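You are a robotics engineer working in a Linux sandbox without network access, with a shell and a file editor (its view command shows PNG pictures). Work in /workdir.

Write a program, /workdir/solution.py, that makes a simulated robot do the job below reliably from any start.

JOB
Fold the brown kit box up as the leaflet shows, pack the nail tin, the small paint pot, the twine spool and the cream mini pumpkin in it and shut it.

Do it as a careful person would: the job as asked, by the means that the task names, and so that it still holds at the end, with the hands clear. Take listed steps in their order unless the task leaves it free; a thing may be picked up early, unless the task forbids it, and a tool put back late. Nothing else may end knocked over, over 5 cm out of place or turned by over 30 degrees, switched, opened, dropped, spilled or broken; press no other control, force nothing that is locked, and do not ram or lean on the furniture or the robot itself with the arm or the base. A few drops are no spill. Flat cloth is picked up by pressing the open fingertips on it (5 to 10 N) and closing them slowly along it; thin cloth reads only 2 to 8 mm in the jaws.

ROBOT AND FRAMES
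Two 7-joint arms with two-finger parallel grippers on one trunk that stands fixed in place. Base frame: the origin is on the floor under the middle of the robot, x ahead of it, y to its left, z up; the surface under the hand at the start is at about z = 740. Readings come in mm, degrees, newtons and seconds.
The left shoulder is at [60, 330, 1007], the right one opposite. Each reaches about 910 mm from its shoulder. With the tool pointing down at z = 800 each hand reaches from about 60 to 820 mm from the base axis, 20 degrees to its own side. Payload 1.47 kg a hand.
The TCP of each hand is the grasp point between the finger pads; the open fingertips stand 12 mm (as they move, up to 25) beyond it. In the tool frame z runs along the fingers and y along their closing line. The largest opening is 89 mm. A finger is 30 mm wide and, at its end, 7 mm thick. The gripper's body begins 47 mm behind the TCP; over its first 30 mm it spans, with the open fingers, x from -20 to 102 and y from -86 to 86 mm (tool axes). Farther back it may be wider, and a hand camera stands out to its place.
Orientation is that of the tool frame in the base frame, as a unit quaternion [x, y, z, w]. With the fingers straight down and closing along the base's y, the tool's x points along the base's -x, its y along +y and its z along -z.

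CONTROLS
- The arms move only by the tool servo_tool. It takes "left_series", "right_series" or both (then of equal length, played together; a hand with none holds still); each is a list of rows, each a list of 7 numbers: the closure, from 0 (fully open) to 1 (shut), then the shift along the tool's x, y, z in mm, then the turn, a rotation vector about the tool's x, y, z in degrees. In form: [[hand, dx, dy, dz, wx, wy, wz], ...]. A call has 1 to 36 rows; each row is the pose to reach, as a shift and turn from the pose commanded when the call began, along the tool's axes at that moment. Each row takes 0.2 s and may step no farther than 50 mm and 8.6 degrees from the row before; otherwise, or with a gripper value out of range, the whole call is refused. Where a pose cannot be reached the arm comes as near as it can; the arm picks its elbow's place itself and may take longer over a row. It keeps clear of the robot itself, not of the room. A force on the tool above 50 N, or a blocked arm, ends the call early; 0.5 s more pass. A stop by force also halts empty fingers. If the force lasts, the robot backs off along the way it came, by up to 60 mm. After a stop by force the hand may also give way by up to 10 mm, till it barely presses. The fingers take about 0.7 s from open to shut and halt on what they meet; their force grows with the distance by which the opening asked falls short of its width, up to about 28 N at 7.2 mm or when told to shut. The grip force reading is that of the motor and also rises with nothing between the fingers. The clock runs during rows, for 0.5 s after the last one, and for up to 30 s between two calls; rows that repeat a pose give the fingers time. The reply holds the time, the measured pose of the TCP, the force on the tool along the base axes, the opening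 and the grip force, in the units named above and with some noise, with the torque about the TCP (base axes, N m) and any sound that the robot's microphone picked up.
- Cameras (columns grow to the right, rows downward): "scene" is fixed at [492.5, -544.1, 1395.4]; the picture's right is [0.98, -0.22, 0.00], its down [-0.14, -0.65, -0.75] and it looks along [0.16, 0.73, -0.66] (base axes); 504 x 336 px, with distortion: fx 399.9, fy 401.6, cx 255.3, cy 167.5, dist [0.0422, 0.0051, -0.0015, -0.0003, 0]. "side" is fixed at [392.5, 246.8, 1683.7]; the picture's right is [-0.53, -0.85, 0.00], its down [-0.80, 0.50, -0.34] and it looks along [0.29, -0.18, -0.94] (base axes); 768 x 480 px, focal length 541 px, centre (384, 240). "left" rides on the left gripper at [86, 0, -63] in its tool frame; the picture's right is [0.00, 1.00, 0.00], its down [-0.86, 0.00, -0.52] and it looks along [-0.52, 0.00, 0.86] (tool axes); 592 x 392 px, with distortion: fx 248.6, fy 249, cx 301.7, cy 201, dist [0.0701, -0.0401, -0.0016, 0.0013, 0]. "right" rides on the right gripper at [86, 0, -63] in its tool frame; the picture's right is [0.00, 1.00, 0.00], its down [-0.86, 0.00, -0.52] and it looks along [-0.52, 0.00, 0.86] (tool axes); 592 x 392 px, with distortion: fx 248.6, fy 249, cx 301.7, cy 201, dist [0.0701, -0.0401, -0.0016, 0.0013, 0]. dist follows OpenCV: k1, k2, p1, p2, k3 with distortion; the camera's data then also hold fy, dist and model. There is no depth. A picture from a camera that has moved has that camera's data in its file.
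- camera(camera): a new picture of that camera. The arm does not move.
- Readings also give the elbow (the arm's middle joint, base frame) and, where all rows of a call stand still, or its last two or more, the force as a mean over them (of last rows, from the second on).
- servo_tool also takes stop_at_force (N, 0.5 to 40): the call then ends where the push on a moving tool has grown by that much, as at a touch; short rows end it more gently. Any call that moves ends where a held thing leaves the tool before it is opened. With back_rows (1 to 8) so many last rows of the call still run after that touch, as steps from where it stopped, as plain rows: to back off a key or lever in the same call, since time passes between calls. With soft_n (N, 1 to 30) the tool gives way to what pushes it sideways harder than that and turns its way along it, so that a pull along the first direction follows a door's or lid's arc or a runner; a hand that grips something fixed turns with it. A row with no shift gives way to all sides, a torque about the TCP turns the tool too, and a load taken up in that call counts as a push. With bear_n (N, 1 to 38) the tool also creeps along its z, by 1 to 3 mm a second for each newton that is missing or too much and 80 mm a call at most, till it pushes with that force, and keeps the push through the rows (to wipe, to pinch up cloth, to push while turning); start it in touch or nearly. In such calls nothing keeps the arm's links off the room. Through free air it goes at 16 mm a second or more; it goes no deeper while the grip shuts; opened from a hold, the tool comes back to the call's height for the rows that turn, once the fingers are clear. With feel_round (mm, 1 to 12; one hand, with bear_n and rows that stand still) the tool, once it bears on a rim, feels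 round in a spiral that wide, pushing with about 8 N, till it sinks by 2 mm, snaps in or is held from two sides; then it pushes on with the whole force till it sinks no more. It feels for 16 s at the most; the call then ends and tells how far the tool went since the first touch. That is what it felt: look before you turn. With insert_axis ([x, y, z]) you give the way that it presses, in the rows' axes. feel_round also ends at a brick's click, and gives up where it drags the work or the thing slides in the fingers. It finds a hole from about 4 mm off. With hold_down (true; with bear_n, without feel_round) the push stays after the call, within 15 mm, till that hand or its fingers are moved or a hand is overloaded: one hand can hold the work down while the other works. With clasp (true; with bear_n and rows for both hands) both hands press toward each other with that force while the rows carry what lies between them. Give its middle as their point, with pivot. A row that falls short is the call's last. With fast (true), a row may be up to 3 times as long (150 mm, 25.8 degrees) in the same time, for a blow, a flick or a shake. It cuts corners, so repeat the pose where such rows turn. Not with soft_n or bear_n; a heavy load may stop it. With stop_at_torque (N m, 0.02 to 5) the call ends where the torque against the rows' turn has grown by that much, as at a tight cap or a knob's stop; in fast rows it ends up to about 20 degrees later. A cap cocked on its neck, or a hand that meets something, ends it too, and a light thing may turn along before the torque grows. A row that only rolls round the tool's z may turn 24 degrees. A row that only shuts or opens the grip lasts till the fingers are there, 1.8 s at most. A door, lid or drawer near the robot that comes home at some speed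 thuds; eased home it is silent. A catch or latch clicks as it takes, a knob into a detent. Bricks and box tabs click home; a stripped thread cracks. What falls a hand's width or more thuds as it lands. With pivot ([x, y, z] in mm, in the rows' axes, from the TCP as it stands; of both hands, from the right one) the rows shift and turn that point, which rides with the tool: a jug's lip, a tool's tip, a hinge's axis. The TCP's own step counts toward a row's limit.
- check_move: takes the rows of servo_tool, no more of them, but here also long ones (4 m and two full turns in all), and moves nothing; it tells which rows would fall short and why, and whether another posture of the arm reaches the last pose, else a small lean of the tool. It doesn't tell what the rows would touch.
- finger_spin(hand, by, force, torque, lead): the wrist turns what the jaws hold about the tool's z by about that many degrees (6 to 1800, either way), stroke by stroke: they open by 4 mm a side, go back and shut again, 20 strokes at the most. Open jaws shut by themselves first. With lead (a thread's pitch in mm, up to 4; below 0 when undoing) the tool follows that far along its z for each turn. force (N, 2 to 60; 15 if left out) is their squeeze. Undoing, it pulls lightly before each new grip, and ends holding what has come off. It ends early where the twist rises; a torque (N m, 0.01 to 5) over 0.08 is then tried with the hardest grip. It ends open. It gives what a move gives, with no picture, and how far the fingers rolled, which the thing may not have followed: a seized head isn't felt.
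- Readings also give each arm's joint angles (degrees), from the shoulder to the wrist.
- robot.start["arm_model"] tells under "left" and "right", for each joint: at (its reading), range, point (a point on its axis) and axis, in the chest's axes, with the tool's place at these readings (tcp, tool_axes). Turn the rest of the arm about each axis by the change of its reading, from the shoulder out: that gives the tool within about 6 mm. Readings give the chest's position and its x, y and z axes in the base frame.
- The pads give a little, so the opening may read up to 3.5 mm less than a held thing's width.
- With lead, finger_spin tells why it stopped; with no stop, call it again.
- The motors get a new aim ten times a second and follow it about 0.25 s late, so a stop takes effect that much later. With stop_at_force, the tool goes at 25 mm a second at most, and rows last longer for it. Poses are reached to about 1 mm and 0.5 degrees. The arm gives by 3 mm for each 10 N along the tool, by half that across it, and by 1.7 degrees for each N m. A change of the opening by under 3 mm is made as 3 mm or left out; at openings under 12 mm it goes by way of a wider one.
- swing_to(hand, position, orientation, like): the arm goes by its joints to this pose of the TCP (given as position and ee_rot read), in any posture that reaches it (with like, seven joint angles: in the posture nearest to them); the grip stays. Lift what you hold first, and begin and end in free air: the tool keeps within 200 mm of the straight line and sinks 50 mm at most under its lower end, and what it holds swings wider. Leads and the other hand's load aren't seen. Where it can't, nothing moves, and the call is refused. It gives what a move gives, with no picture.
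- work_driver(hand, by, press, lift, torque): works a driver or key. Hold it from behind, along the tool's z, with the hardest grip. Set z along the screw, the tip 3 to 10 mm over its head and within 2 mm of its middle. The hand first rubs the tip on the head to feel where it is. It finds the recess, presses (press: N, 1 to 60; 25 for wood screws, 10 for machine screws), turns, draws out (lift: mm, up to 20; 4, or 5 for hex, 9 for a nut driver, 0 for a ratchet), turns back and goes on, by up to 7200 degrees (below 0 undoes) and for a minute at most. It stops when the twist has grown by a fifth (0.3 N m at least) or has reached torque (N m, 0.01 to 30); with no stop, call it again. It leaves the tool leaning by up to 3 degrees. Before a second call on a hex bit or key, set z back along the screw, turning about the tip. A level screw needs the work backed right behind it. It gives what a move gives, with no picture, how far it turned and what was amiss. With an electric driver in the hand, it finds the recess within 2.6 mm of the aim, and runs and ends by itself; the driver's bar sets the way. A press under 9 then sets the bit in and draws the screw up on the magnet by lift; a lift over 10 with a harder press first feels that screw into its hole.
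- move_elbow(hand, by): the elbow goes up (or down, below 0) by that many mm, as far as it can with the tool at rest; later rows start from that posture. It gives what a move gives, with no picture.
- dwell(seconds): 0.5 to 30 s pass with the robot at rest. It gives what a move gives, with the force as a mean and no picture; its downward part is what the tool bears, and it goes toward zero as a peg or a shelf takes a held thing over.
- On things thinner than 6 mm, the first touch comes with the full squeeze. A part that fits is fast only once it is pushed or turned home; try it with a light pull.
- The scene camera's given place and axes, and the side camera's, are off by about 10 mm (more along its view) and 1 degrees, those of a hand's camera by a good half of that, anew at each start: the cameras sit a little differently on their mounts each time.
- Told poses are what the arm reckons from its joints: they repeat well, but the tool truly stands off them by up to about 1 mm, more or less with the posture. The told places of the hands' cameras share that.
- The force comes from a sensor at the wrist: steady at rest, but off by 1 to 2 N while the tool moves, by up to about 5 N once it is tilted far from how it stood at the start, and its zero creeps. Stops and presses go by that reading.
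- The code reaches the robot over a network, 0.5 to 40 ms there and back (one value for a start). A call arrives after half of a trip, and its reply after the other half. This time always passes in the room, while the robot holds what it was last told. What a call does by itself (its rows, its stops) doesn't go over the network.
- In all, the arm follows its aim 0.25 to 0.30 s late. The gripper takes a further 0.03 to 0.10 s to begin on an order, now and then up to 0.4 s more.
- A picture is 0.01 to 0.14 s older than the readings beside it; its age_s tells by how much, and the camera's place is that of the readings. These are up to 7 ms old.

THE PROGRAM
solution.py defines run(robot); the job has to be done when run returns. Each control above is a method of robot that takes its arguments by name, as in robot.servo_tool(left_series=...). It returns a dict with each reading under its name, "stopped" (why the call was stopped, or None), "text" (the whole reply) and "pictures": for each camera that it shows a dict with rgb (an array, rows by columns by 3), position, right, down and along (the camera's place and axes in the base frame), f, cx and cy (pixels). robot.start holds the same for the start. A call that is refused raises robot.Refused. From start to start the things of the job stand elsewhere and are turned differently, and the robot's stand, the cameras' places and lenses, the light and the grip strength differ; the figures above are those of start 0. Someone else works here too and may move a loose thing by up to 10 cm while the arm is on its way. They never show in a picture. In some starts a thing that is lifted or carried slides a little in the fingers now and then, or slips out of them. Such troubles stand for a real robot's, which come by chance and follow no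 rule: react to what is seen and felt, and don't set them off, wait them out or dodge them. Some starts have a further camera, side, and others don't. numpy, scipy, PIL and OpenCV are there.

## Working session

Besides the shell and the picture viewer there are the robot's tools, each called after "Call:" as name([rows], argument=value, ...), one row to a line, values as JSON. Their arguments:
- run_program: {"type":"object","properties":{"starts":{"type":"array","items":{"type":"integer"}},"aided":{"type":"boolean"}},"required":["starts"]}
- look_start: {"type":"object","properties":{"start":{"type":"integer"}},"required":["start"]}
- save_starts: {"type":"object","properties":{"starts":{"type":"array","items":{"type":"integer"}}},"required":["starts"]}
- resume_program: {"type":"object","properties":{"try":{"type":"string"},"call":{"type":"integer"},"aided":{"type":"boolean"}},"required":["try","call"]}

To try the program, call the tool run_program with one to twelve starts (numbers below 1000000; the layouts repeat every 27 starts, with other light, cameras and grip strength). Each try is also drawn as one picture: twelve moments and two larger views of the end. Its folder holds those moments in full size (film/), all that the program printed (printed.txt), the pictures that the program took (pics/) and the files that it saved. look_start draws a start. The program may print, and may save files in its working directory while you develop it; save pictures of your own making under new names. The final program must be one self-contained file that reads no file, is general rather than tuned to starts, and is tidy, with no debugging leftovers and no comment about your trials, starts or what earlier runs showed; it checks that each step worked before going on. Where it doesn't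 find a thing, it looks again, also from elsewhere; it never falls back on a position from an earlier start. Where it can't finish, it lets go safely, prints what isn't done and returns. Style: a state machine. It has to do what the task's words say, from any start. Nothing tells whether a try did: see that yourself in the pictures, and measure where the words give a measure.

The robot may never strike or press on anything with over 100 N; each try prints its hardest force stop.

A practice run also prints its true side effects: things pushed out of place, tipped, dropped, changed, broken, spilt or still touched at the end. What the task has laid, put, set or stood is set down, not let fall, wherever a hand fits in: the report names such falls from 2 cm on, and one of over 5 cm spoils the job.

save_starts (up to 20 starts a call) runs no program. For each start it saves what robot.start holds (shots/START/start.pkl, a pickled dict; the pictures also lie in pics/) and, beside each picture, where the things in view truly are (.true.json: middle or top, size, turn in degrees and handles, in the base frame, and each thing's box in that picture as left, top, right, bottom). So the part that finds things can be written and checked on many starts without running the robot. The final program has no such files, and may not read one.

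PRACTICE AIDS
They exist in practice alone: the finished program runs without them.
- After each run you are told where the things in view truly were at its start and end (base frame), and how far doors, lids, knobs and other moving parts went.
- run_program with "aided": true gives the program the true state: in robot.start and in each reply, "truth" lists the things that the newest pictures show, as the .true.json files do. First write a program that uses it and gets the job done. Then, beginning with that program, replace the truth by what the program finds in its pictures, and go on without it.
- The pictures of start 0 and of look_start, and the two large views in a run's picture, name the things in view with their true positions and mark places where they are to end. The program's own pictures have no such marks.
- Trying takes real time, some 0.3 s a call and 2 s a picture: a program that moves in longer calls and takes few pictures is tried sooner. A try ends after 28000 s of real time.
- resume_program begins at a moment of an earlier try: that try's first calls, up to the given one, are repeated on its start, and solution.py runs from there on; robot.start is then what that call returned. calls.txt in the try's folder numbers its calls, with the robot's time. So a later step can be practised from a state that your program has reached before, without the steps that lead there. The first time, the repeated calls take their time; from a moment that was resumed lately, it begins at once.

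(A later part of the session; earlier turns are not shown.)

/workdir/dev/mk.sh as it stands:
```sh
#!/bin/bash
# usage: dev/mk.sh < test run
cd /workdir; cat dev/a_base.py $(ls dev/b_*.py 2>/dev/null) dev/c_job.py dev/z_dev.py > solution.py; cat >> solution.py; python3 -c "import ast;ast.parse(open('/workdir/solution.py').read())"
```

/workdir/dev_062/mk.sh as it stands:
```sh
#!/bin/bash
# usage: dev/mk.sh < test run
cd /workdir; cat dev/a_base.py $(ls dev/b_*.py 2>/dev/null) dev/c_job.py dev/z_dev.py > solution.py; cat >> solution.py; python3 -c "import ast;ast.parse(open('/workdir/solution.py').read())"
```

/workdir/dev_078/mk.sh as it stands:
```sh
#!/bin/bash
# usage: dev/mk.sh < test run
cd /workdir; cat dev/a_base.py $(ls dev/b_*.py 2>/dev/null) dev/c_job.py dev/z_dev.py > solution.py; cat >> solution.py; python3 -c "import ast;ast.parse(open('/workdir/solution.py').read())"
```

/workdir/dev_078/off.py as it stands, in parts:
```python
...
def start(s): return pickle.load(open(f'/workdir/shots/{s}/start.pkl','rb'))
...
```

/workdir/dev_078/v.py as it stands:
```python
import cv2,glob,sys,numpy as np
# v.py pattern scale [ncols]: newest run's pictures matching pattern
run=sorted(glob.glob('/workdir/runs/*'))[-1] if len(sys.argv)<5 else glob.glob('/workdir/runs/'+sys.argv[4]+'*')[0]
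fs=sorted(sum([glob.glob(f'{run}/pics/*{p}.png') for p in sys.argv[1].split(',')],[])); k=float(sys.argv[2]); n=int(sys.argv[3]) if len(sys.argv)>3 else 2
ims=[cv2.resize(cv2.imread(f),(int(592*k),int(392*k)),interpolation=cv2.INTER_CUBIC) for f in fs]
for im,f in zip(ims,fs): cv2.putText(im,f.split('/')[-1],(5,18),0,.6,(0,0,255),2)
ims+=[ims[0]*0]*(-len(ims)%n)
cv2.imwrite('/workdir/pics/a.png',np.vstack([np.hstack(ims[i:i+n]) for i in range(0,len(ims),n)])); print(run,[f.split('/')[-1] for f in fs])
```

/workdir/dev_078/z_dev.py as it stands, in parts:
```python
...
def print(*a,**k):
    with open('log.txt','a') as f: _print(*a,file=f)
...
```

View /workdir/runs/078_start105/film.png

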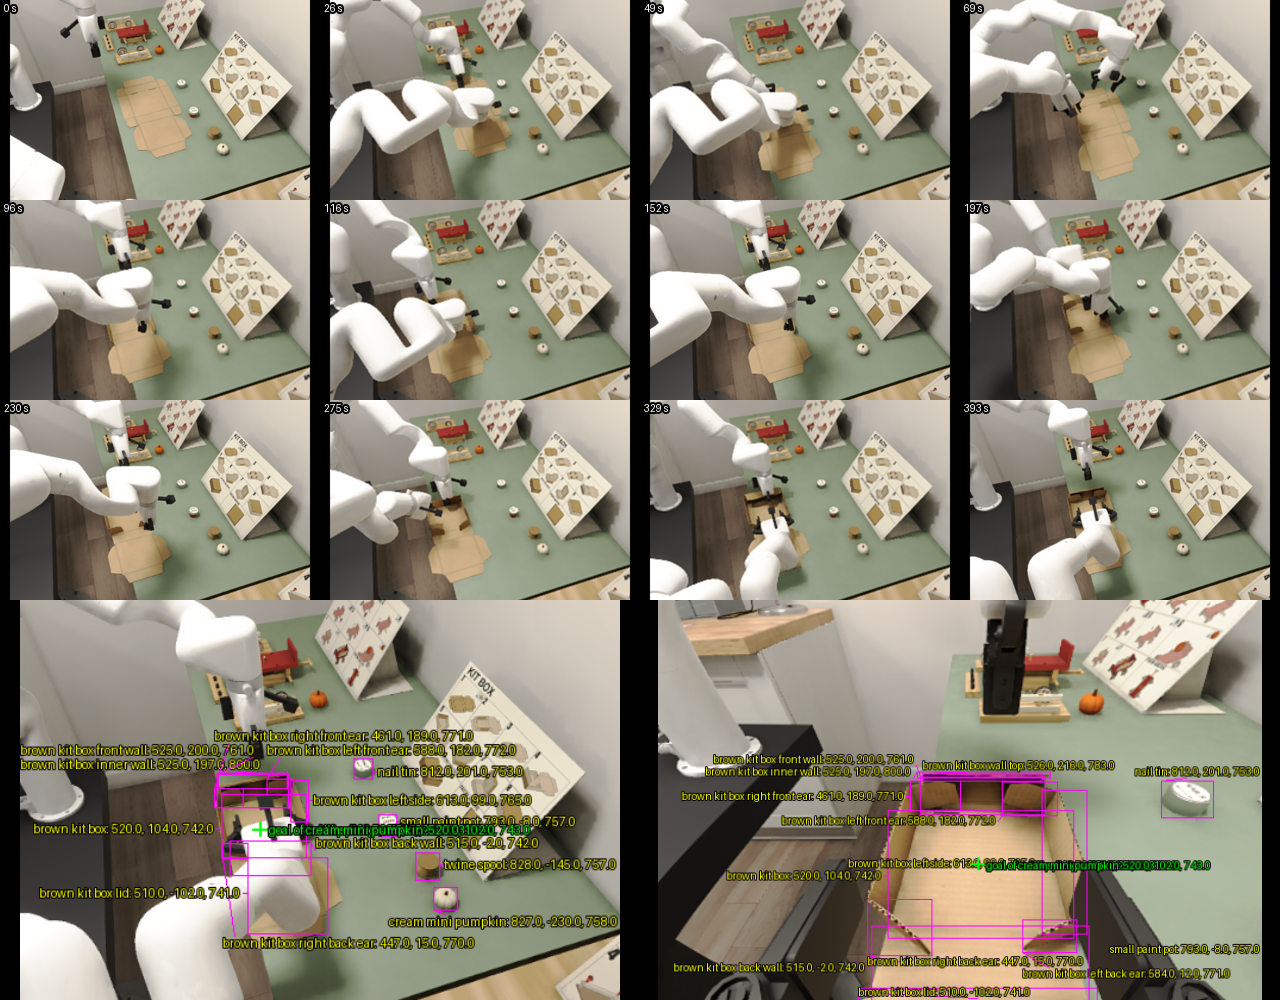

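```bash
cd /workdir && cp solution.py dev/fallback_078.py && cat dev/z_dev.py && cat dev/res.sh && cat dev/sl.sh && python3 dev/v.py 179_left,180_right,181_scene,182_side 0.9 2 078_start105
```

```text
# ---------------------------------------------------------------- dev harness
import pickle, sys
np.set_printoptions(precision=1, suppress=True, linewidth=200)
SHORT={'near side':'sN','far side':'sF','near front ear':'feN','far front ear':'feF','near back ear':'beN','far back ear':'beF','front wall':'front','wall top':'top','inner wall':'inner','back wall':'back','lid':'lid','near wing':'wN','far wing':'wF','flap':'flap'}
_print=print
def print(*a,**k):
    with open('log.txt','a') as f: _print(*a,file=f)
class Spy:
    """robot proxy: keeps the truth and the pictures"""
    def __init__(s,robot): s.r=robot; s.start=robot.start; s.Refused=robot.Refused; s.th={}; s.pics=[]; s.t=0; s.n=0; s.take(robot.start); s.dev=None
    def take(s,rep):
        s.t=rep.get('time',s.t); t=rep.get('truth')
        if t:
            if isinstance(t,dict): t=t.get('things',t)
            for x in t: s.th[x['name'].replace('brown kit box','').strip() or 'box']=dict(x,seen=s.t)
        for c,p in (rep.get('pictures') or {}).items(): s.pics.append((c,p))
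    def __getattr__(s,name):
        def call(**kw):
            s.n+=1
            try: rep=getattr(s.r,name)(**kw)
            except s.Refused as e: print('!! refused',name,str(e)[:200]); raise
            s.take(rep)
            ex=[l[:200] for l in rep['text'].split('\n') if name!='camera' and not l.startswith(('left_','right_','time','chest')) and 'joints allow' not in l and 'stops so far' not in l and 'as was asked' not in l and 'hardest press' not in l]
            f=sys._getframe(1)
            while f.f_code.co_name in ('move_both','move','jaws','wait','swing','travel','pinch'): f=f.f_back
            if ex: print(f'!! {s.t:.0f} {f.f_code.co_name}:{f.f_lineno}',' / '.join(ex))
            if name!='camera' and s.dev and s.dev.job.box:
                s.dev.job.arms.reading=rep
                open('moves.txt','a').write(f'{s.n} {f.f_code.co_name}:{f.f_lineno} {name[:5]} '+s.dev.state()+'\n')
            return rep
        return call
class Dev:
    def __init__(s,job,truth=False):
        s.job=job; s.spy=job.robot; s.spy.dev=s; job.dev=s; s.k=0; s.use=truth; s.prior=None; s.aided=bool(s.spy.th); s.snaps=True
        for h in HANDS:
            if job.arms.aim[h].width<2.5: job.arms.aim[h].width=0.
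    def true(s):
        th=s.spy.th; b=th['box']; yaw=b['yaw']; m=1 if cosd(yaw)>0 else -1
        f=Frame(b['centre'][0],b['centre'][1],(yaw if m>0 else yaw%360-180),m); ang={}; fresh=[]
        for n,x in th.items():
            if 'now' in x:
                n=n.replace('lid wing','wing').replace('lid flap','flap').replace('left','near' if m>0 else 'far').replace('right','far' if m>0 else 'near')
                if n in SHORT:
                    ang[n]=x['now']
                    if x['seen']>s.spy.t-.3: fresh.append(n)
        return f,ang,fresh
    def line(s):
        f,ang,fresh=s.true(); B=s.job.box
        return f"d{B.from_base(f.origin)[:2]} {f.heading-B.heading:.1f} t{s.spy.th['box'].get('tilt','')} "+' '.join(f"{SHORT[n]}={ang[n]:.0f}" for n in SHORT if n in fresh and abs(ang[n])>.5)
    def angles(s,tag,*cams):
        if not (s.aided and s.snaps): return
        for c in cams or ('side' if 'side' in s.job.eyes.cameras else 'scene',): s.spy.camera(camera=c)
        print(f'  {s.spy.t:.0f}s #{s.spy.n} {tag}:',s.line())
    def before(s,creases): s.prior=(vars(s.job.box).copy(),dict(s.job.angles),creases)
    def compare(s,tag,met):
        j=s.job; s.k+=1
        cr=s.prior[2] if s.prior else ()
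        print(f'{s.spy.t:.0f}s #{s.spy.n} {tag}{s.k} {j.box.origin[:2]} {j.box.heading:.1f} met{np.round(np.array(met)*100).astype(int)}',' '.join(f'{SHORT[n]}={j.angles[n]:.0f}' for n in cr),'| '+s.line() if s.aided else '', f'edge {j.eyes.edge.origin[0]:.1f} {j.eyes.edge.heading:.2f}' if tag=='survey' else '')
        T=s.true() if s.aided else None
        pickle.dump(dict(tag=tag,call=s.spy.n,pics=s.spy.pics[-(8 if tag=='survey' else 2+len(j.fixed_cameras)):],prior=s.prior,errors=j.eyes.errors,balance=j.eyes.balance,edge=vars(j.eyes.edge),box=vars(j.box),angles=j.angles,fixed=j.fixed_cameras,things=j.things,packed=j.packed,true=T and (vars(T[0]),T[1]),th=s.spy.th),open(f'look{s.k:02d}.pkl','wb'))
        if s.use and s.aided and tag!='survey':
            f,ang,_=T
            if np.linalg.norm(f.origin-j.box.origin)>3 or abs(f.heading-j.box.heading)>1.5: j.box=f; print('  (truth used)')
            for n in cr:
                if n in ang and abs(ang[n]-j.angles[n])>4: j.angles[n]=ang[n]
    NOSIDE=False; FIRST='survey'; STOP=(); STATE=None; TRUTH=False; HOOK=None; SNAPS=True
    @classmethod
    def wrap(c,robot):
        if c.NOSIDE: robot.start['pictures'].pop('side',None)
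        j=Job(Spy(robot)); d=c(j,truth=c.TRUTH); d.snaps=c.SNAPS
        if c.STATE: d.restore(c.STATE)
        if c.HOOK: c.HOOK(j)
        return j,c.FIRST
    def next(s,state):
        if state in s.STOP: return 'done'
        return state
    def confirm(s,views,box,crease,others):
        j=s.job; S=lambda a:j.eyes.support(views,box,{**j.angles,crease:a}); s.k+=1
        m={a:S(a) for a in others}; w=max(m,key=m.get)
        s.note(f"confirm {SHORT[crease]} {j.angles[crease]:.0f} vs {w}: {S(j.angles[crease])-m[w]:.0f}"+(f" true {s.true()[1].get(crease)}" if s.aided else ''))
        T=s.true() if s.aided else None
        pickle.dump(dict(tag='confirm',pics=s.spy.pics[-len(views):],errors=j.eyes.errors,balance=j.eyes.balance,edge=vars(j.eyes.edge),box=vars(box),angles=j.angles,crease=crease,others=others,true=T and (vars(T[0]),T[1])),open(f'conf{s.k:02d}.pkl','wb'))
    def note(s,t): print(f'  {s.spy.t:.0f}s #{s.spy.n} {t}')
    def things(s,views=None):
        j=s.job; s.k+=1; s.findpics=s.spy.pics[-4:]
        s.note('things '+' '.join(f"{n[-5:]}{p.round()}:{DBG[n]:.2f}"+(f" e{np.linalg.norm(p-s.spy.th[n]['centre'][:2]):.1f}" if n in s.spy.th else '') for n,p in j.things.items()))
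        if views: pickle.dump(dict(pics=s.spy.pics[-4:],errors=j.eyes.errors,balance=j.eyes.balance,box=vars(j.box),th=s.spy.th,found=j.things,packed=j.packed),open(f'find{s.k:02d}.pkl','wb'))
    CHEAT=False
    def dump(s,tag,n,pics,**kw):
        j=s.job; s.k+=1
        pickle.dump(dict(pics=pics,errors=j.eyes.errors,balance=j.eyes.balance,box=vars(j.box),angles=j.angles,th=s.spy.th,name=n,dropped=j.astray,others=j.others(n),**kw),open(f'{tag}{s.k:02d}.pkl','wb'))
    def fallen(s,n,rough,f,merit):
        j=s.job; t=s.spy.th.get(n)
        s.note(f"above {n[-5:]} {rough.score:.2f}>{f.score:.2f}/{merit:.2f} uv{j.box.from_base((*f.place,0))[:2].round()} L{f.level:.0f} t{f.tilt} b{f.bearing}"+(f" | e{np.linalg.norm(f.place-t['centre'][:2]):.1f} foot{t['foot_top_z'][0]-740:.0f} t{t['tilt']} y{(t['yaw']+90)%180:.0f}" if t else ''))
        s.dump('above',n,s.findpics+s.spy.pics[-1:],place=rough.place)
    def repacked(s,falls):
        for n,f in zip(s.job.packed,falls):
            t=s.spy.th.get(n); e=t and np.linalg.norm(f.place-t['centre'][:2]); m=np.linalg.norm(f.place-s.job.packed[n])
            if m>8 or (e or 0)>5: s.note(f"inbox {n[-5:]} {f.score:.2f} moved {m:.0f} e{e and round(e)}")
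    def plans(s,plans):
        if set(plans)&set(s.job.fallen): s.note('plans '+' '.join(f"{n[-5:]}:{g and (g.hand[0],*np.round(g[2:]).astype(int).tolist())}" for n,g in plans.items() if n in s.job.fallen))
    def aimed(s,n,place,seen):
        t=s.spy.th.get(n); j=s.job; s.k+=1
        if n not in seen or np.linalg.norm(seen[n]-place)>3.5 or DBG[n]<.4 or (t and np.linalg.norm(seen[n]-t['centre'][:2])>3.5):
            s.note(f"aim {n} was {place} seen {seen.get(n)} {DBG[n]:.2f} true {t and t['centre']}")
            pickle.dump(dict(pics=s.spy.pics[-1:],errors=j.eyes.errors,balance=j.eyes.balance,box=vars(j.box),th=s.spy.th,place=place,name=n),open(f'aim{s.k:02d}.pkl','wb'))
    def packed(s,n,spot):
        j=s.job
        if s.aided and s.snaps: s.spy.camera(camera=j.grasp.hand)
        t=s.spy.th.get(n); s.note(f"packed {n} {j.grasp.hand} {np.round(j.grasp[2:]).astype(int)} at{spot[:2]} "+(f"off {j.box.from_base(t['centre'])[:2]-j.box.from_base((*j.packed[n],0))[:2]} z{t['foot_top_z']} t{t['tilt']}" if t else ''))
    def probe(s,tag):
        j=s.job; e=j.eyes; vs=[e.view(c) for c in (*HANDS,*j.fixed_cameras)]; s.k+=1
        b,a,met=e.fit(vs,j.box,j.angles,('lid',))
        s.note(f"probe {tag} {j.box.from_base(b.origin)[:2]} {b.heading-j.box.heading:.1f} lid={a['lid']:.0f} met{np.round(np.array(met)*100).astype(int)} "+(s.line() if s.aided else ''))
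        T=s.true() if s.aided else None
        pickle.dump(dict(tag=tag,pics=s.spy.pics[-len(vs):],errors=e.errors,balance=e.balance,edge=vars(e.edge),box=vars(j.box),angles=j.angles,true=T and (vars(T[0]),T[1])),open(f'probe{s.k:02d}.pkl','wb'))
    def state(s):
        a=s.job.arms; B=s.job.box; o=f"{a.reading['time']:.1f}"
        for n,h in (('F',s.job.front_hand),('L',s.job.lid_hand)):
            m=a.measured(h); o+=f" |{n} {B.from_base(m.position+m.axes[:,2]*fingertip(m.width))} F{a.force(h)@B.axes} w{m.width:.1f} q{np.array(a.reading[h+'_joint angles']).round().astype(int)}"
        return o
    def restore(s,path):
        d=pickle.loads(path); j=s.job
        def fr(v): return Frame(*v['origin'][:2],v['heading'],v['mirror'])
        j.box=fr(d['box']); j.angles=d['angles']; j.eyes.errors=d['errors']; j.eyes.balance=d['balance']; j.eyes.edge=fr(d['edge']); j.fixed_cameras=d['fixed']; j.eyes.cameras=list(d['errors']); j.things=d.get('things') or {}; j.packed=d.get('packed') or {}
#!/bin/bash
# res.sh RUN CALL "astray names" [extra]
cd /workdir; (python3 dev/state.py $1 $2; cat <<F
def hook(j):
    for n in "$3".split(','):
        if n: j.astray[n]=j.box.origin[:2].copy()
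Dev.HOOK=hook; Dev.FIRST='find'; Dev.SNAPS=False
$4
F
) | dev/mk.sh
#!/bin/bash
# short log from the first drop on
for d in "$@"; do echo "== $d"; awk '/DROP|Trouble/{p=1} p' /workdir/runs/$d/log.txt | grep -v " look\| things\|touch True [-0-9]\?[0-9]\.\|heard\|on purpose\|held thing left" | sed 's/cream mini //; s/small paint //; s/twine //; s/nail //; s/^ *//; s/#[0-9]* //; s/ z\[.*\]//' | cut -c1-${W:-130} | head -${N:-40}; done
/workdir/runs/078_start105 ['179_left.png', '180_right.png', '181_scene.png', '182_side.png']
```

View /workdir/pics/a.png

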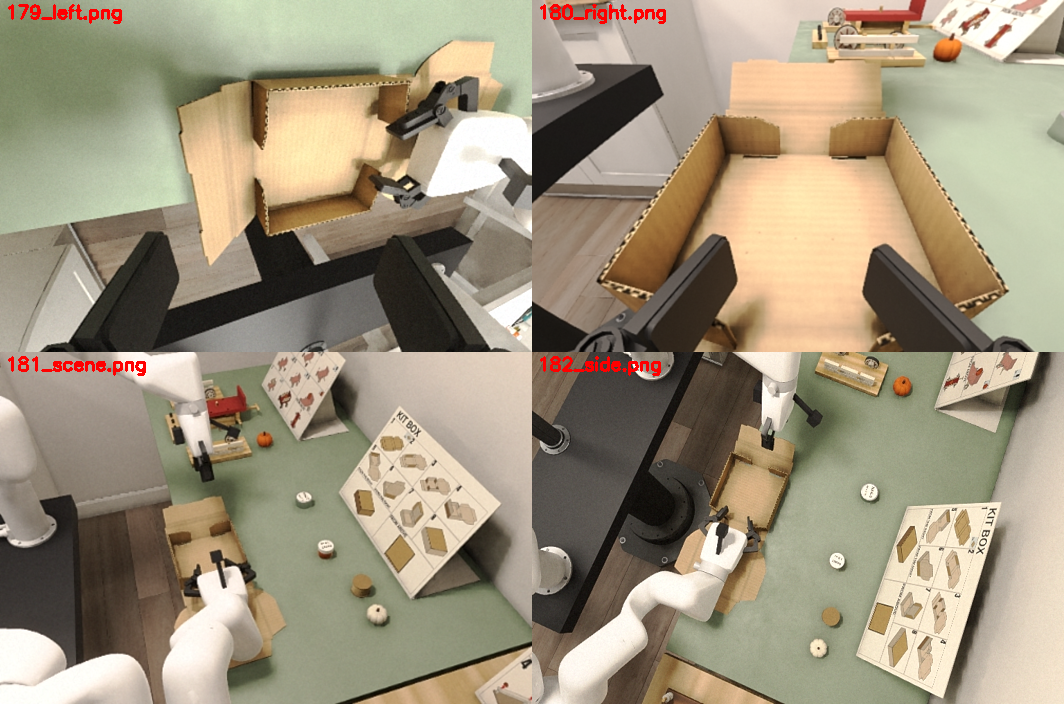

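```bash
cd /workdir && echo "Dev.SNAPS=False; Dev.STOP=('back_wall',)" | dev/mk.sh
```

```text
(no output)
```

Call:
run_program(starts=[105], aided=true)

```text
start 105: the program ran to its end; ended at 288 s after 177 calls; force stops 0; side effects: none; picture: runs/079_start105/film.png
truly, at the start (base frame, mm): brown kit box middle [615.0, 147.0, 741.0], turned -178.0 degrees; nail tin middle [812.0, 201.0, 753.0], turned -84.0 degrees; brown kit box inside top [615.0, 145.0, 743.0], turned -178.0 degrees; small paint pot middle [793.0, -8.0, 757.0], turned 178.0 degrees; twine spool middle [828.0, -145.0, 757.0], turned -32.0 degrees; cream mini pumpkin middle [827.0, -230.0, 758.0], turned -163.0 degrees; napkin holder middle [630.0, -605.0, 774.0], turned -90.0 degrees; brown kit box right side middle [504.0, 144.0, 741.0], turned to 0.0 degrees (shut 90.0, open 0.0); brown kit box right front ear middle [501.0, 251.0, 741.0], turned to -0.0 degrees (shut 90.0, open 0.0); brown kit box right back ear middle [507.0, 38.0, 741.0], turned to 0.0 degrees (shut 90.0, open 0.0); brown kit box front wall middle [612.0, 252.0, 741.0], turned to -0.0 degrees (shut 90.0, open 0.0); brown kit box wall top middle [611.0, 280.0, 741.0], turned to -0.0 degrees (shut 90.0, open 0.0); brown kit box inner wall middle [611.0, 307.0, 741.0], turned to 0.0 degrees (shut 90.0, open 0.0); brown kit box back wall middle [618.0, 41.0, 741.0], turned to -0.0 degrees (shut 90.0, open 0.0); brown kit box right lid wing middle [520.0, -65.0, 741.0], turned to 0.0 degrees (shut 90.0, open 0.0); brown kit box left side middle [725.0, 150.0, 741.0], turned to 0.0 degrees (shut 90.0, open 0.0)
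truly, at the end (base frame, mm): brown kit box middle [493.0, 73.0, 742.0], turned -179.0 degrees; nail tin middle [812.0, 201.0, 753.0], turned -84.0 degrees; brown kit box inside top [493.0, 71.0, 743.0], turned -179.0 degrees; small paint pot middle [793.0, -8.0, 757.0], turned 178.0 degrees; twine spool middle [828.0, -145.0, 757.0], turned -32.0 degrees; cream mini pumpkin middle [827.0, -230.0, 758.0], turned -163.0 degrees; brown kit box wall top middle [491.0, 151.0, 790.0], turned to 83.5 degrees (shut 90.0, open 0.0); brown kit box front wall middle [491.0, 155.0, 766.0], turned to 89.4 degrees (shut 90.0, open 0.0); brown kit box inner wall middle [491.0, 148.0, 767.0], turned to 95.6 degrees (shut 90.0, open 0.0); brown kit box left back ear middle [557.0, -14.0, 766.0], turned to 67.4 degrees (shut 90.0, open 0.0); brown kit box lid middle [497.0, -133.0, 741.0], turned to 0.0 degrees (shut 90.0, open 0.0); brown kit box left lid wing middle [598.0, -134.0, 742.0], turned to 0.0 degrees (shut 90.0, open 0.0); brown kit box back wall middle [495.0, -33.0, 742.0], turned to -0.0 degrees (shut 90.0, open 0.0); brown kit box left side middle [580.0, 75.0, 766.0], turned to 89.0 degrees (shut 90.0, open 0.0); brown kit box right back ear middle [433.0, -15.0, 766.0], turned to 70.7 degrees (shut 90.0, open 0.0); brown kit box lid flap middle [499.0, -229.0, 741.0], turned to 0.0 degrees (shut 90.0, open 0.0)
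truly, parts that move: brown kit box right side turns from 90 (shut) to 0 (open) degrees: 0 at the start, 0 to 133.4 on the way, 89 at the end; brown kit box right front ear turns from 90 (shut) to 0 (open) degrees: -0 at the start, -0.5 to 145.5 on the way, 89.6 at the end; brown kit box right back ear turns from 90 (shut) to 0 (open) degrees: 0 at the start, 0 to 146.7 on the way, 70.7 at the end; brown kit box front wall turns from 90 (shut) to 0 (open) degrees: -0 at the start, -0 to 90.3 on the way, 89.4 at the end; brown kit box wall top turns from 90 (shut) to 0 (open) degrees: -0 at the start, -0 to 83.6 on the way, 83.5 at the end; brown kit box inner wall turns from 90 (shut) to 0 (open) degrees: 0 at the start, 0 to 111.4 on the way, 95.6 at the end; brown kit box back wall turns from 90 (shut) to 0 (open) degrees: -0 at the start, -0.3 to 1.3 on the way, -0 at the end; brown kit box right lid wing turns from 90 (shut) to 0 (open) degrees: 0 at the start, 0 to 0 on the way, 0 at the end
```

```bash
cd /workdir && sed -n '/inner_wall\|hold_sides\|press:\|ease\|bear/p' runs/079_start105/moves.txt | tail -22 | sed 's/ q\[[^]]*\]//g' | cut -c1-170; tail -8 runs/079_start105/log.txt | cut -c1-200
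cat > solution.py <<'E'
import numpy as np
def run(robot):
    r=robot.start
    for k in ('left_position','left_ee_rot','left_force','left_gripper_width','right_position','right_ee_rot','right_force','right_gripper_width','left_joint angles','right_joint angles'): print(k,r[k])
    for c in ('left','right','scene','side'):
        p=robot.camera(camera=c)
        if c=='side':
            t=p['truth']; t=t.get('things',t) if isinstance(t,dict) else t
            for x in t:
                if 'kit box' in x['name'] and 'leaf' not in x['name']: print(x['name'][14:],x['centre'],x.get('now'),x.get('yaw'),x.get('tilt'))
E
```

```text
142 hold_sides:1078 servo 232.3 |F [  37.6 -122.2  180.6] F[ 0.2 -0.2 -0.3] w88.8 |L [-0.9 62.  63. ] F[ 0.8 -0.4  5.5] w88.3
143 hold_sides:1079 servo 233.8 |F [  37.5 -122.2  180.6] F[ 0.3 -0.5 -0.2] w88.8 |L [-0.1 62.1 57.6] F[ 1.1  0.9 10. ] w80.4
144 hold_sides:1080 servo 235.6 |F [  37.6 -122.1  180.6] F[ 0.1 -0.3 -0.2] w88.8 |L [-0.  64.2 61.6] F[1.6 0.  6.5] w88.3
145 bear:211 servo 237.5 |F [  37.3 -122.   180.8] F[ 0.3 -0.4 -0.3] w88.8 |L [ 1.  63.7 50.1] F[-1.5  4.6 23.3] w88.9
150 inner_wall:1108 servo 242.0 |F [  13.7 -173.7   21.7] F[-0.2 -0.4 -0.2] w0.0 |L [-0.1 63.2 50.1] F[-0.3  2.5 23. ] w88.9
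151 inner_wall:1109 servo 244.8 |F [  14.5 -116.6   73.4] F[ 0.3 -1.5 -0.8] w66.0 |L [ 0.1 63.8 49.9] F[-0.9  4.1 23.4] w88.9
152 inner_wall:1110 servo 252.6 |F [ 14.9 -66.3  19.1] F[-0.9  0.3  4.5] w35.2 |L [-0.1 62.4 50.4] F[ 0.5  1.3 22.9] w88.9
153 inner_wall:1110 servo 255.7 |F [ 15.  -78.4  12.5] F[0.5 0.4 4.8] w10.8 |L [ 0.  62.4 50.4] F[ 0.7  1.4 22.7] w88.9
154 inner_wall:1111 servo 256.6 |F [ 15.  -79.   12.3] F[ 0.4 -1.4  4. ] w9.2 |L [ 0.  62.4 50.4] F[ 0.8  1.  22.5] w88.9
155 ease:217 servo 257.5 |F [ 15.  -78.6  12.3] F[-0.5 -0.5  4.3] w9.2 |L [-0.8 64.9 78.7] F[ 1.9 -0.6  0.3] w88.8
158 inner_wall:1117 swing 265.8 |F [ 14.8 -79.1  11.8] F[-1.5 -0.6  4.9] w9.2 |L [-65.9  34.7 224.4] F[ 1.  -0.2 -0.1] w88.8
159 inner_wall:1117 servo 266.9 |F [ 14.9 -79.2  11.9] F[-1.7 -0.4  5.3] w9.2 |L [-59.8  26.7 123. ] F[ 0.8  0.3 -0.3] w0.0
160 inner_wall:1118 servo 268.7 |F [ 15.  -79.2  11.8] F[-1.1  0.1  4.6] w9.2 |L [-40.3 -83.3  73.1] F[ 0.9  0.  -0.1] w0.0
161 press:802 servo 269.6 |F [ 14.9 -79.2  11.8] F[-2.1 -0.5  5.7] w9.2 |L [-40.6 -83.5  68.8] F[ 1.  -0.3 -0.1] w0.0
162 press:806 servo 270.7 |F [ 15.1 -79.5  11.8] F[ 0.7 -0.7  4.5] w9.2 |L [-41.2 -84.4  56.2] F[-2.2  4.3 15.2] w0.0
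163 press:806 servo 271.4 |F [ 15.  -79.4  11.7] F[ 0.  -1.1  5.9] w9.2 |L [-41.1 -83.8  55.4] F[ 0.2  1.9 20.1] w0.0
164 press:806 servo 272.2 |F [ 15.  -79.4  11.7] F[ 1.6 -0.6  3.6] w9.2 |L [-41.1 -83.6  55.3] F[ 0.1  1.9 22. ] w0.0
165 press:806 servo 272.9 |F [ 15.1 -79.5  11.7] F[ 1.7 -0.3  3.5] w9.2 |L [-41.2 -83.5  55.4] F[ 0.8 -0.2 24.1] w0.0
166 inner_wall:1120 servo 273.8 |F [ 14.1 -79.5   9.7] F[ 0.2 -0.2  0. ] w22.1 |L [-41.5 -82.6  53.7] F[ 0.6  0.1 22.5] w0.0
168 inner_wall:1128 servo 276.4 |F [ 14.4 -79.2   9.8] F[ 0.1 -0.2 -0.1] w22.1 |L [-40.4  27.1 154.9] F[ 0.7 -0.1  0.1] w0.0
170 inner_wall:1129 swing 283.1 |F [ 14.5 -79.5   9.8] F[ 0.2 -0.1  0.1] w22.1 |L [ 40.  176.  203.9] F[ 0.7 -0.4  0.1] w0.0
171 inner_wall:1129 servo 284.4 |F [ 14.5 -79.5   9.9] F[ 0.1  0.  -0.1] w22.1 |L [ 39.9 180.3 179.9] F[ 0.7 -0.4  0. ] w88.8
199s #121 look9 [491.5  72.8] 1.4 met[52 44 53 70] sN=77 sF=76 | d[-0.5 -0.2] -0.4 t0 sF=76 feN=83 feF=83 beF=83 
  199s #121 confirm beN 83 vs 0: 54 true 83.6
  199s #121 confirm beF 83 vs 0: 2 true 82.9
223s #137 look12 [492.5  72.2] 1.3 met[65 44 57 69] sN=76 sF=76 front=46 | d[-1.5  0.2] -0.3 t0 sF=75 feN=83 feF=83 beF=83 front=44 top=1 inner=1 
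238s #149 look13 [493.2  72.2] 1.4 met[64 63 69 81] sN=92 sF=94 front=45 | d[-1.2  0.2] -0.4 t0 sN=92 sF=92 feN=88 feF=88 beN=76 beF=70 top=1 inner=1 
!! 274 inner_wall:1120 heard: click, click
288s #177 look14 [494.   73.4] 1.5 met[56 56 40 75]  | d[-1.   0.3] -0.5 t0 sF=89 feN=90 feF=90 beN=71 beF=67 front=89 top=84 inner=96 
The box is folded, packed and shut.
```

Call:
resume_program(try="078_start105", call=171, aided=true)

```text
start 105: the program crashed; ended at 281 s after 4 calls; force stops 0; side effects: kit box front is still touched; kit box inner is still touched; picture: runs/080_start105/film.png
truly, at the start (base frame, mm): brown kit box middle [615.0, 147.0, 741.0], turned -178.0 degrees; nail tin middle [812.0, 201.0, 753.0], turned -84.0 degrees; brown kit box inside top [615.0, 145.0, 743.0], turned -178.0 degrees; small paint pot middle [793.0, -8.0, 757.0], turned 178.0 degrees; twine spool middle [828.0, -145.0, 757.0], turned -32.0 degrees; cream mini pumpkin middle [827.0, -230.0, 758.0], turned -163.0 degrees; napkin holder middle [630.0, -605.0, 774.0], turned -90.0 degrees; brown kit box right side middle [504.0, 144.0, 741.0], turned to 0.0 degrees (shut 90.0, open 0.0); brown kit box right front ear middle [501.0, 251.0, 741.0], turned to -0.0 degrees (shut 90.0, open 0.0); brown kit box right back ear middle [507.0, 38.0, 741.0], turned to 0.0 degrees (shut 90.0, open 0.0); brown kit box front wall middle [612.0, 252.0, 741.0], turned to -0.0 degrees (shut 90.0, open 0.0); brown kit box wall top middle [611.0, 280.0, 741.0], turned to -0.0 degrees (shut 90.0, open 0.0); brown kit box inner wall middle [611.0, 307.0, 741.0], turned to 0.0 degrees (shut 90.0, open 0.0); brown kit box back wall middle [618.0, 41.0, 741.0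], turned to -0.0 degrees (shut 90.0, open 0.0); brown kit box right lid wing middle [520.0, -65.0, 741.0], turned to 0.0 degrees (shut 90.0, open 0.0); brown kit box left side middle [725.0, 150.0, 741.0], turned to 0.0 degrees (shut 90.0, open 0.0)
truly, at the end (base frame, mm): brown kit box middle [497.0, 73.0, 742.0], turned -179.0 degrees; nail tin middle [812.0, 201.0, 753.0], turned -84.0 degrees; brown kit box inside top [497.0, 71.0, 743.0], turned -179.0 degrees; small paint pot middle [793.0, -8.0, 757.0], turned 178.0 degrees; twine spool middle [828.0, -145.0, 757.0], turned -32.0 degrees; cream mini pumpkin middle [827.0, -230.0, 758.0], turned -163.0 degrees; brown kit box inner wall middle [496.0, 148.0, 768.0], turned to 111.6 degrees (shut 90.0, open 0.0); brown kit box front wall middle [495.0, 154.0, 766.0], turned to 90.1 degrees (shut 90.0, open 0.0); brown kit box wall top middle [496.0, 151.0, 791.0], turned to 68.4 degrees (shut 90.0, open 0.0); brown kit box left front ear middle [552.0, 152.0, 765.0], turned to 89.7 degrees (shut 90.0, open 0.0); brown kit box right side middle [411.0, 71.0, 766.0], turned to 91.6 degrees (shut 90.0, open 0.0); brown kit box right front ear middle [439.0, 150.0, 765.0], turned to 89.7 degrees (shut 90.0, open 0.0); brown kit box left side middle [583.0, 74.0, 766.0], turned to 91.5 degrees (shut 90.0, open 0.0); brown kit box right back ear middle [438.0, -16.0, 765.0], turned to 70.8 degrees (shut 90.0, open 0.0); brown kit box back wall middle [499.0, -33.0, 742.0], turned to -0.0 degrees (shut 90.0, open 0.0); brown kit box left back ear middle [560.0, -14.0, 765.0], turned to 68.6 degrees (shut 90.0, open 0.0)
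truly, parts that move: brown kit box right side turns from 90 (shut) to 0 (open) degrees: 0 at the start, 0 to 135.4 on the way, 91.6 at the end; brown kit box right front ear turns from 90 (shut) to 0 (open) degrees: -0 at the start, -2.1 to 145.4 on the way, 89.7 at the end; brown kit box right back ear turns from 90 (shut) to 0 (open) degrees: 0 at the start, -2.1 to 146.6 on the way, 70.8 at the end; brown kit box front wall turns from 90 (shut) to 0 (open) degrees: -0 at the start, -0 to 90.1 on the way, 90.1 at the end; brown kit box wall top turns from 90 (shut) to 0 (open) degrees: -0 at the start, -0 to 70 on the way, 68.4 at the end; brown kit box inner wall turns from 90 (shut) to 0 (open) degrees: 0 at the start, 0 to 111.6 on the way, 111.6 at the end; brown kit box back wall turns from 90 (shut) to 0 (open) degrees: -0 at the start, -0.1 to 1.4 on the way, -0 at the end; brown kit box right lid wing turns from 90 (shut) to 0 (open) degrees: 0 at the start, 0 to 0 on the way, 0 at the end
left_position [511.4, 151.1, 776.9]
left_ee_rot [1.0, 0.01, 0.007, -0.001]
left_force [-0.9, 0.3, 4.8]
left_gripper_width 9.2
right_position [433.2, 105.3, 806.0]
right_ee_rot [0.858, -0.344, 0.141, -0.355]
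right_force [0.9, -0.1, -0.2]
right_gripper_width 0.0
left_joint angles [7.7, 20.9, 13.9, 125.7, -9.5, 33.6, 29.8]
right_joint angles [175.4, -89.7, -92.3, 122.0, 45.4, -75.1, -12.0]
 [497.0, 73.0, 742.0] None -179.0 0
Traceback (most recent call last):
  File "solution.py", line 10, in run
    if 'kit box' in x['name'] and 'leaf' not in x['name']: print(x['name'][14:],x['centre'],x.get('now'),x.get('yaw'),x.get('tilt'))
                                                                                ~^^^^^^^^^^
KeyError: 'centre'
```

```bash
cd /workdir && grep "inner_wall:111[78]\|press:80" runs/079_start105/moves.txt | tail -8 | sed 's/|F.*|L/|L/' | cut -c1-170
for d in runs/077_*; do grep "inner_wall:.* swing" $d/moves.txt | head -1 | sed 's/|F.*|L/|L/' | cut -c1-170;  done
cat > solution.py <<'E'
import numpy as np
def run(robot):
    r=robot.start
    print(r['text'])
    for c in ('right','scene','side'):
        p=robot.camera(camera=c)
E
```

```text
158 inner_wall:1117 swing 265.8 |L [-65.9  34.7 224.4] F[ 1.  -0.2 -0.1] w88.8 q[ 50 -10  -3 149  13  -4  77]
159 inner_wall:1117 servo 266.9 |L [-59.8  26.7 123. ] F[ 0.8  0.3 -0.3] w0.0 q[ 80  10 -42 151 -25 -26 111]
160 inner_wall:1118 servo 268.7 |L [-40.3 -83.3  73.1] F[ 0.9  0.  -0.1] w0.0 q[ 76  30 -29 131 -18 -25 120]
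161 press:802 servo 269.6 |L [-40.6 -83.5  68.8] F[ 1.  -0.3 -0.1] w0.0 q[ 76  31 -29 131 -18 -25 120]
162 press:806 servo 270.7 |L [-41.2 -84.4  56.2] F[-2.2  4.3 15.2] w0.0 q[ 78  35 -31 130 -19 -29 122]
163 press:806 servo 271.4 |L [-41.1 -83.8  55.4] F[ 0.2  1.9 20.1] w0.0 q[ 78  35 -31 130 -18 -30 122]
164 press:806 servo 272.2 |L [-41.1 -83.6  55.3] F[ 0.1  1.9 22. ] w0.0 q[ 78  36 -31 130 -18 -31 122]
165 press:806 servo 272.9 |L [-41.2 -83.5  55.4] F[ 0.8 -0.2 24.1] w0.0 q[ 78  36 -31 131 -18 -31 122]
160 inner_wall:1117 swing 283.3 |L [-66.1  34.5 223.8] F[ 0.1 -0.6 -0.5] w88.8 q[ 28 -17  27 155  22  -4  80]
151 inner_wall:1117 swing 270.5 |L [-66.2  33.9 223. ] F[-0.3  0.1  0. ] w88.8 q[ 34 -20  21 157  29  -3  73]
164 inner_wall:1117 swing 292.8 |L [-66.3  34.4 223.5] F[-0.2  0.2  0. ] w88.8 q[ 38 -18  17 156  24  -4  75]
175 inner_wall:1117 swing 308.6 |L [-65.6  34.5 223.9] F[ 0.5  0.2 -0.3] w88.9 q[ 28 -18  28 155  20  -3  82]
152 inner_wall:1117 swing 275.4 |L [-66.1  34.4 223. ] F[ 0.3 -0.6  0.2] w88.8 q[ 29 -18  27 156  24  -4  79]
148 inner_wall:1117 swing 279.6 |L [-65.7  33.8 223.6] F[ 0.4  0.1 -0.2] w88.7 q[ 37 -10  14 148  32  -4  64]
149 inner_wall:1117 swing 275.1 |L [-66.2  34.1 223.6] F[ 0.2 -1.6 -2. ] w88.5 q[ 36 -11  15 150  32  -4  65]
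154 inner_wall:1117 swing 278.3 |L [-65.9  34.3 224.3] F[-0.1 -0.1 -0.2] w88.4 q[ 33 -17  23 155  27  -4  75]
156 inner_wall:1117 swing 279.9 |L [-67.1  34.3 224.1] F[ 0.3 -0.3 -0.5] w88.8 q[ 34 -17  22 154  28  -3  72]
151 inner_wall:1117 swing 276.6 |L [-66.1  34.5 223.7] F[-0.8 -0.  -0.2] w88.7 q[ 39 -18  16 156  26  -4  72]
```

Call:
resume_program(try="078_start105", call=166)

```text
start 105: the program ran to its end; ended at 277 s after 3 calls; force stops 0; side effects: kit box front is still touched; kit box inner is still touched; picture: runs/081_start105/film.png
truly, at the start (base frame, mm): brown kit box middle [615.0, 147.0, 741.0], turned -178.0 degrees; nail tin middle [812.0, 201.0, 753.0], turned -84.0 degrees; brown kit box inside top [615.0, 145.0, 743.0], turned -178.0 degrees; small paint pot middle [793.0, -8.0, 757.0], turned 178.0 degrees; twine spool middle [828.0, -145.0, 757.0], turned -32.0 degrees; cream mini pumpkin middle [827.0, -230.0, 758.0], turned -163.0 degrees; napkin holder middle [630.0, -605.0, 774.0], turned -90.0 degrees; brown kit box right side middle [504.0, 144.0, 741.0], turned to 0.0 degrees (shut 90.0, open 0.0); brown kit box right front ear middle [501.0, 251.0, 741.0], turned to -0.0 degrees (shut 90.0, open 0.0); brown kit box right back ear middle [507.0, 38.0, 741.0], turned to 0.0 degrees (shut 90.0, open 0.0); brown kit box front wall middle [612.0, 252.0, 741.0], turned to -0.0 degrees (shut 90.0, open 0.0); brown kit box wall top middle [611.0, 280.0, 741.0], turned to -0.0 degrees (shut 90.0, open 0.0); brown kit box inner wall middle [611.0, 307.0, 741.0], turned to 0.0 degrees (shut 90.0, open 0.0); brown kit box back wall middle [618.0, 41.0, 741.0], turned to -0.0 degrees (shut 90.0, open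 0.0); brown kit box right lid wing middle [520.0, -65.0, 741.0], turned to 0.0 degrees (shut 90.0, open 0.0); brown kit box left side middle [725.0, 150.0, 741.0], turned to 0.0 degrees (shut 90.0, open 0.0)
truly, at the end (base frame, mm): brown kit box middle [497.0, 72.0, 742.0], turned -179.0 degrees; nail tin middle [812.0, 201.0, 753.0], turned -84.0 degrees; brown kit box inside top [497.0, 70.0, 743.0], turned -179.0 degrees; small paint pot middle [793.0, -8.0, 757.0], turned 178.0 degrees; twine spool middle [828.0, -145.0, 757.0], turned -32.0 degrees; cream mini pumpkin middle [827.0, -230.0, 758.0], turned -163.0 degrees; brown kit box inner wall middle [496.0, 147.0, 768.0], turned to 111.5 degrees (shut 90.0, open 0.0); brown kit box front wall middle [496.0, 154.0, 766.0], turned to 90.1 degrees (shut 90.0, open 0.0); brown kit box wall top middle [496.0, 150.0, 791.0], turned to 68.5 degrees (shut 90.0, open 0.0); brown kit box left front ear middle [552.0, 152.0, 765.0], turned to 89.7 degrees (shut 90.0, open 0.0); brown kit box right front ear middle [439.0, 150.0, 765.0], turned to 89.7 degrees (shut 90.0, open 0.0); brown kit box right side middle [411.0, 71.0, 766.0], turned to 91.7 degrees (shut 90.0, open 0.0); brown kit box left side middle [583.0, 74.0, 766.0], turned to 91.7 degrees (shut 90.0, open 0.0); brown kit box right back ear middle [438.0, -16.0, 765.0], turned to 70.8 degrees (shut 90.0, open 0.0); brown kit box left back ear middle [559.0, -15.0, 765.0], turned to 68.6 degrees (shut 90.0, open 0.0); brown kit box back wall middle [499.0, -34.0, 742.0], turned to -0.0 degrees (shut 90.0, open 0.0)
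truly, parts that move: brown kit box right side turns from 90 (shut) to 0 (open) degrees: 0 at the start, 0 to 135.4 on the way, 91.7 at the end; brown kit box right front ear turns from 90 (shut) to 0 (open) degrees: -0 at the start, -2.1 to 145.4 on the way, 89.7 at the end; brown kit box right back ear turns from 90 (shut) to 0 (open) degrees: 0 at the start, -2.1 to 146.6 on the way, 70.8 at the end; brown kit box front wall turns from 90 (shut) to 0 (open) degrees: -0 at the start, -0 to 90.1 on the way, 90.1 at the end; brown kit box wall top turns from 90 (shut) to 0 (open) degrees: -0 at the start, -0 to 70 on the way, 68.5 at the end; brown kit box inner wall turns from 90 (shut) to 0 (open) degrees: 0 at the start, 0 to 111.5 on the way, 111.5 at the end; brown kit box back wall turns from 90 (shut) to 0 (open) degrees: -0 at the start, -0.1 to 1.4 on the way, -0 at the end; brown kit box right lid wing turns from 90 (shut) to 0 (open) degrees: 0 at the start, 0 to 0 on the way, 0 at the end
time: 276.7
left_position: [511.3, 150.8, 777.0]
left_ee_rot: [1.0, 0.01, 0.008, 0.0]
left_force: [-1.8, 0.0, 4.9]
left_ft_torque: [-0.01, -0.33, -0.01]
left_gripper_width: 9.2
left_gripper_force: 23.4
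left_joint angles: [7.8, 20.9, 13.9, 125.7, -9.6, 33.5, 29.7]
left_elbow: [209.0, 297.0, 1263.1]
right_position: [433.6, 106.6, 838.6]
right_ee_rot: [0.857, -0.345, 0.141, -0.356]
right_force: [0.7, 0.0, -0.1]
right_ft_torque: [0.0, 0.08, 0.06]
right_gripper_width: 0.0
right_gripper_force: 23.1
right_joint angles: [175.4, -79.5, -92.7, 122.6, 52.5, -70.9, -7.8]
right_elbow: [352.1, -301.0, 1057.8]
right joints allow a turn about the tool's z of: [190.0, -170.0]
chest position: [-0.1, -0.1, 1007.1]
chest axes: [[1.0, 0.0, 0.0001], [0.0, 1.0, 0.0], [-0.0001, 0.0, 1.0]]
```

```bash
cd /workdir && cat > solution.py <<'E'
def run(robot):
    print('\n'.join(l for l in robot.start['text'].split('\n') if not l.startswith(('left','chest'))))
E
```

```text
(no output)
```

Call:
resume_program(try="078_start105", call=165)

```text
start 105: the program ran to its end; ended at 276 s after 0 calls; force stops 0; side effects: kit box front is still touched; kit box inner is still touched; picture: runs/082_start105/film.png
truly, at the start (base frame, mm): brown kit box middle [615.0, 147.0, 741.0], turned -178.0 degrees; nail tin middle [812.0, 201.0, 753.0], turned -84.0 degrees; brown kit box inside top [615.0, 145.0, 743.0], turned -178.0 degrees; small paint pot middle [793.0, -8.0, 757.0], turned 178.0 degrees; twine spool middle [828.0, -145.0, 757.0], turned -32.0 degrees; cream mini pumpkin middle [827.0, -230.0, 758.0], turned -163.0 degrees; napkin holder middle [630.0, -605.0, 774.0], turned -90.0 degrees; brown kit box right side middle [504.0, 144.0, 741.0], turned to 0.0 degrees (shut 90.0, open 0.0); brown kit box right front ear middle [501.0, 251.0, 741.0], turned to -0.0 degrees (shut 90.0, open 0.0); brown kit box right back ear middle [507.0, 38.0, 741.0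], turned to 0.0 degrees (shut 90.0, open 0.0); brown kit box front wall middle [612.0, 252.0, 741.0], turned to -0.0 degrees (shut 90.0, open 0.0); brown kit box wall top middle [611.0, 280.0, 741.0], turned to -0.0 degrees (shut 90.0, open 0.0); brown kit box inner wall middle [611.0, 307.0, 741.0], turned to 0.0 degrees (shut 90.0, open 0.0); brown kit box back wall middle [618.0, 41.0, 741.0], turned to -0.0 degrees (shut 90.0, open 0.0); brown kit box right lid wing middle [520.0, -65.0, 741.0], turned to 0.0 degrees (shut 90.0, open 0.0); brown kit box left side middle [725.0, 150.0, 741.0], turned to 0.0 degrees (shut 90.0, open 0.0)
truly, at the end (base frame, mm): brown kit box middle [497.0, 72.0, 742.0], turned -179.0 degrees; nail tin middle [812.0, 201.0, 753.0], turned -84.0 degrees; brown kit box inside top [497.0, 70.0, 743.0], turned -179.0 degrees; small paint pot middle [793.0, -8.0, 757.0], turned 178.0 degrees; twine spool middle [828.0, -145.0, 757.0], turned -32.0 degrees; cream mini pumpkin middle [827.0, -230.0, 758.0], turned -163.0 degrees; brown kit box inner wall middle [496.0, 147.0, 768.0], turned to 111.5 degrees (shut 90.0, open 0.0); brown kit box front wall middle [496.0, 154.0, 766.0], turned to 90.1 degrees (shut 90.0, open 0.0); brown kit box wall top middle [496.0, 150.0, 791.0], turned to 68.5 degrees (shut 90.0, open 0.0); brown kit box left front ear middle [552.0, 152.0, 765.0], turned to 89.7 degrees (shut 90.0, open 0.0); brown kit box right front ear middle [439.0, 149.0, 765.0], turned to 89.7 degrees (shut 90.0, open 0.0); brown kit box right side middle [411.0, 71.0, 766.0], turned to 91.7 degrees (shut 90.0, open 0.0); brown kit box left side middle [583.0, 74.0, 766.0], turned to 91.7 degrees (shut 90.0, open 0.0); brown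 kit box right back ear middle [438.0, -16.0, 765.0], turned to 70.8 degrees (shut 90.0, open 0.0); brown kit box left back ear middle [559.0, -15.0, 765.0], turned to 68.6 degrees (shut 90.0, open 0.0); brown kit box back wall middle [499.0, -34.0, 742.0], turned to 0.0 degrees (shut 90.0, open 0.0)
truly, parts that move: brown kit box right side turns from 90 (shut) to 0 (open) degrees: 0 at the start, 0 to 135.4 on the way, 91.7 at the end; brown kit box right front ear turns from 90 (shut) to 0 (open) degrees: -0 at the start, -2.1 to 145.4 on the way, 89.7 at the end; brown kit box right back ear turns from 90 (shut) to 0 (open) degrees: 0 at the start, -2.1 to 146.6 on the way, 70.8 at the end; brown kit box front wall turns from 90 (shut) to 0 (open) degrees: -0 at the start, -0 to 90.1 on the way, 90.1 at the end; brown kit box wall top turns from 90 (shut) to 0 (open) degrees: -0 at the start, -0 to 70 on the way, 68.5 at the end; brown kit box inner wall turns from 90 (shut) to 0 (open) degrees: 0 at the start, 0 to 111.5 on the way, 111.5 at the end; brown kit box back wall turns from 90 (shut) to 0 (open) degrees: -0 at the start, -0.1 to 1.4 on the way, 0 at the end; brown kit box right lid wing turns from 90 (shut) to 0 (open) degrees: 0 at the start, 0 to 0 on the way, 0 at the end
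time: 275.8
right_position: [433.7, 106.7, 844.0]
right_ee_rot: [0.858, -0.345, 0.14, -0.355]
right_force: [0.9, -0.1, 0.0]
right_ft_torque: [0.0, 0.09, 0.07]
right_gripper_width: 0.0
right_gripper_force: 23.1
right_joint angles: [175.4, -77.3, -93.0, 122.5, 54.2, -69.6, -7.2]
right_elbow: [350.1, -301.0, 1068.8]
right hand out of reach, approached as far as the arm can: row 4 (row 4: joint 1 at its end (1 is at the shoulder); short by 8.0 mm and 0.0 degrees)
right joints allow a turn about the tool's z of: [190.0, -170.0]
```

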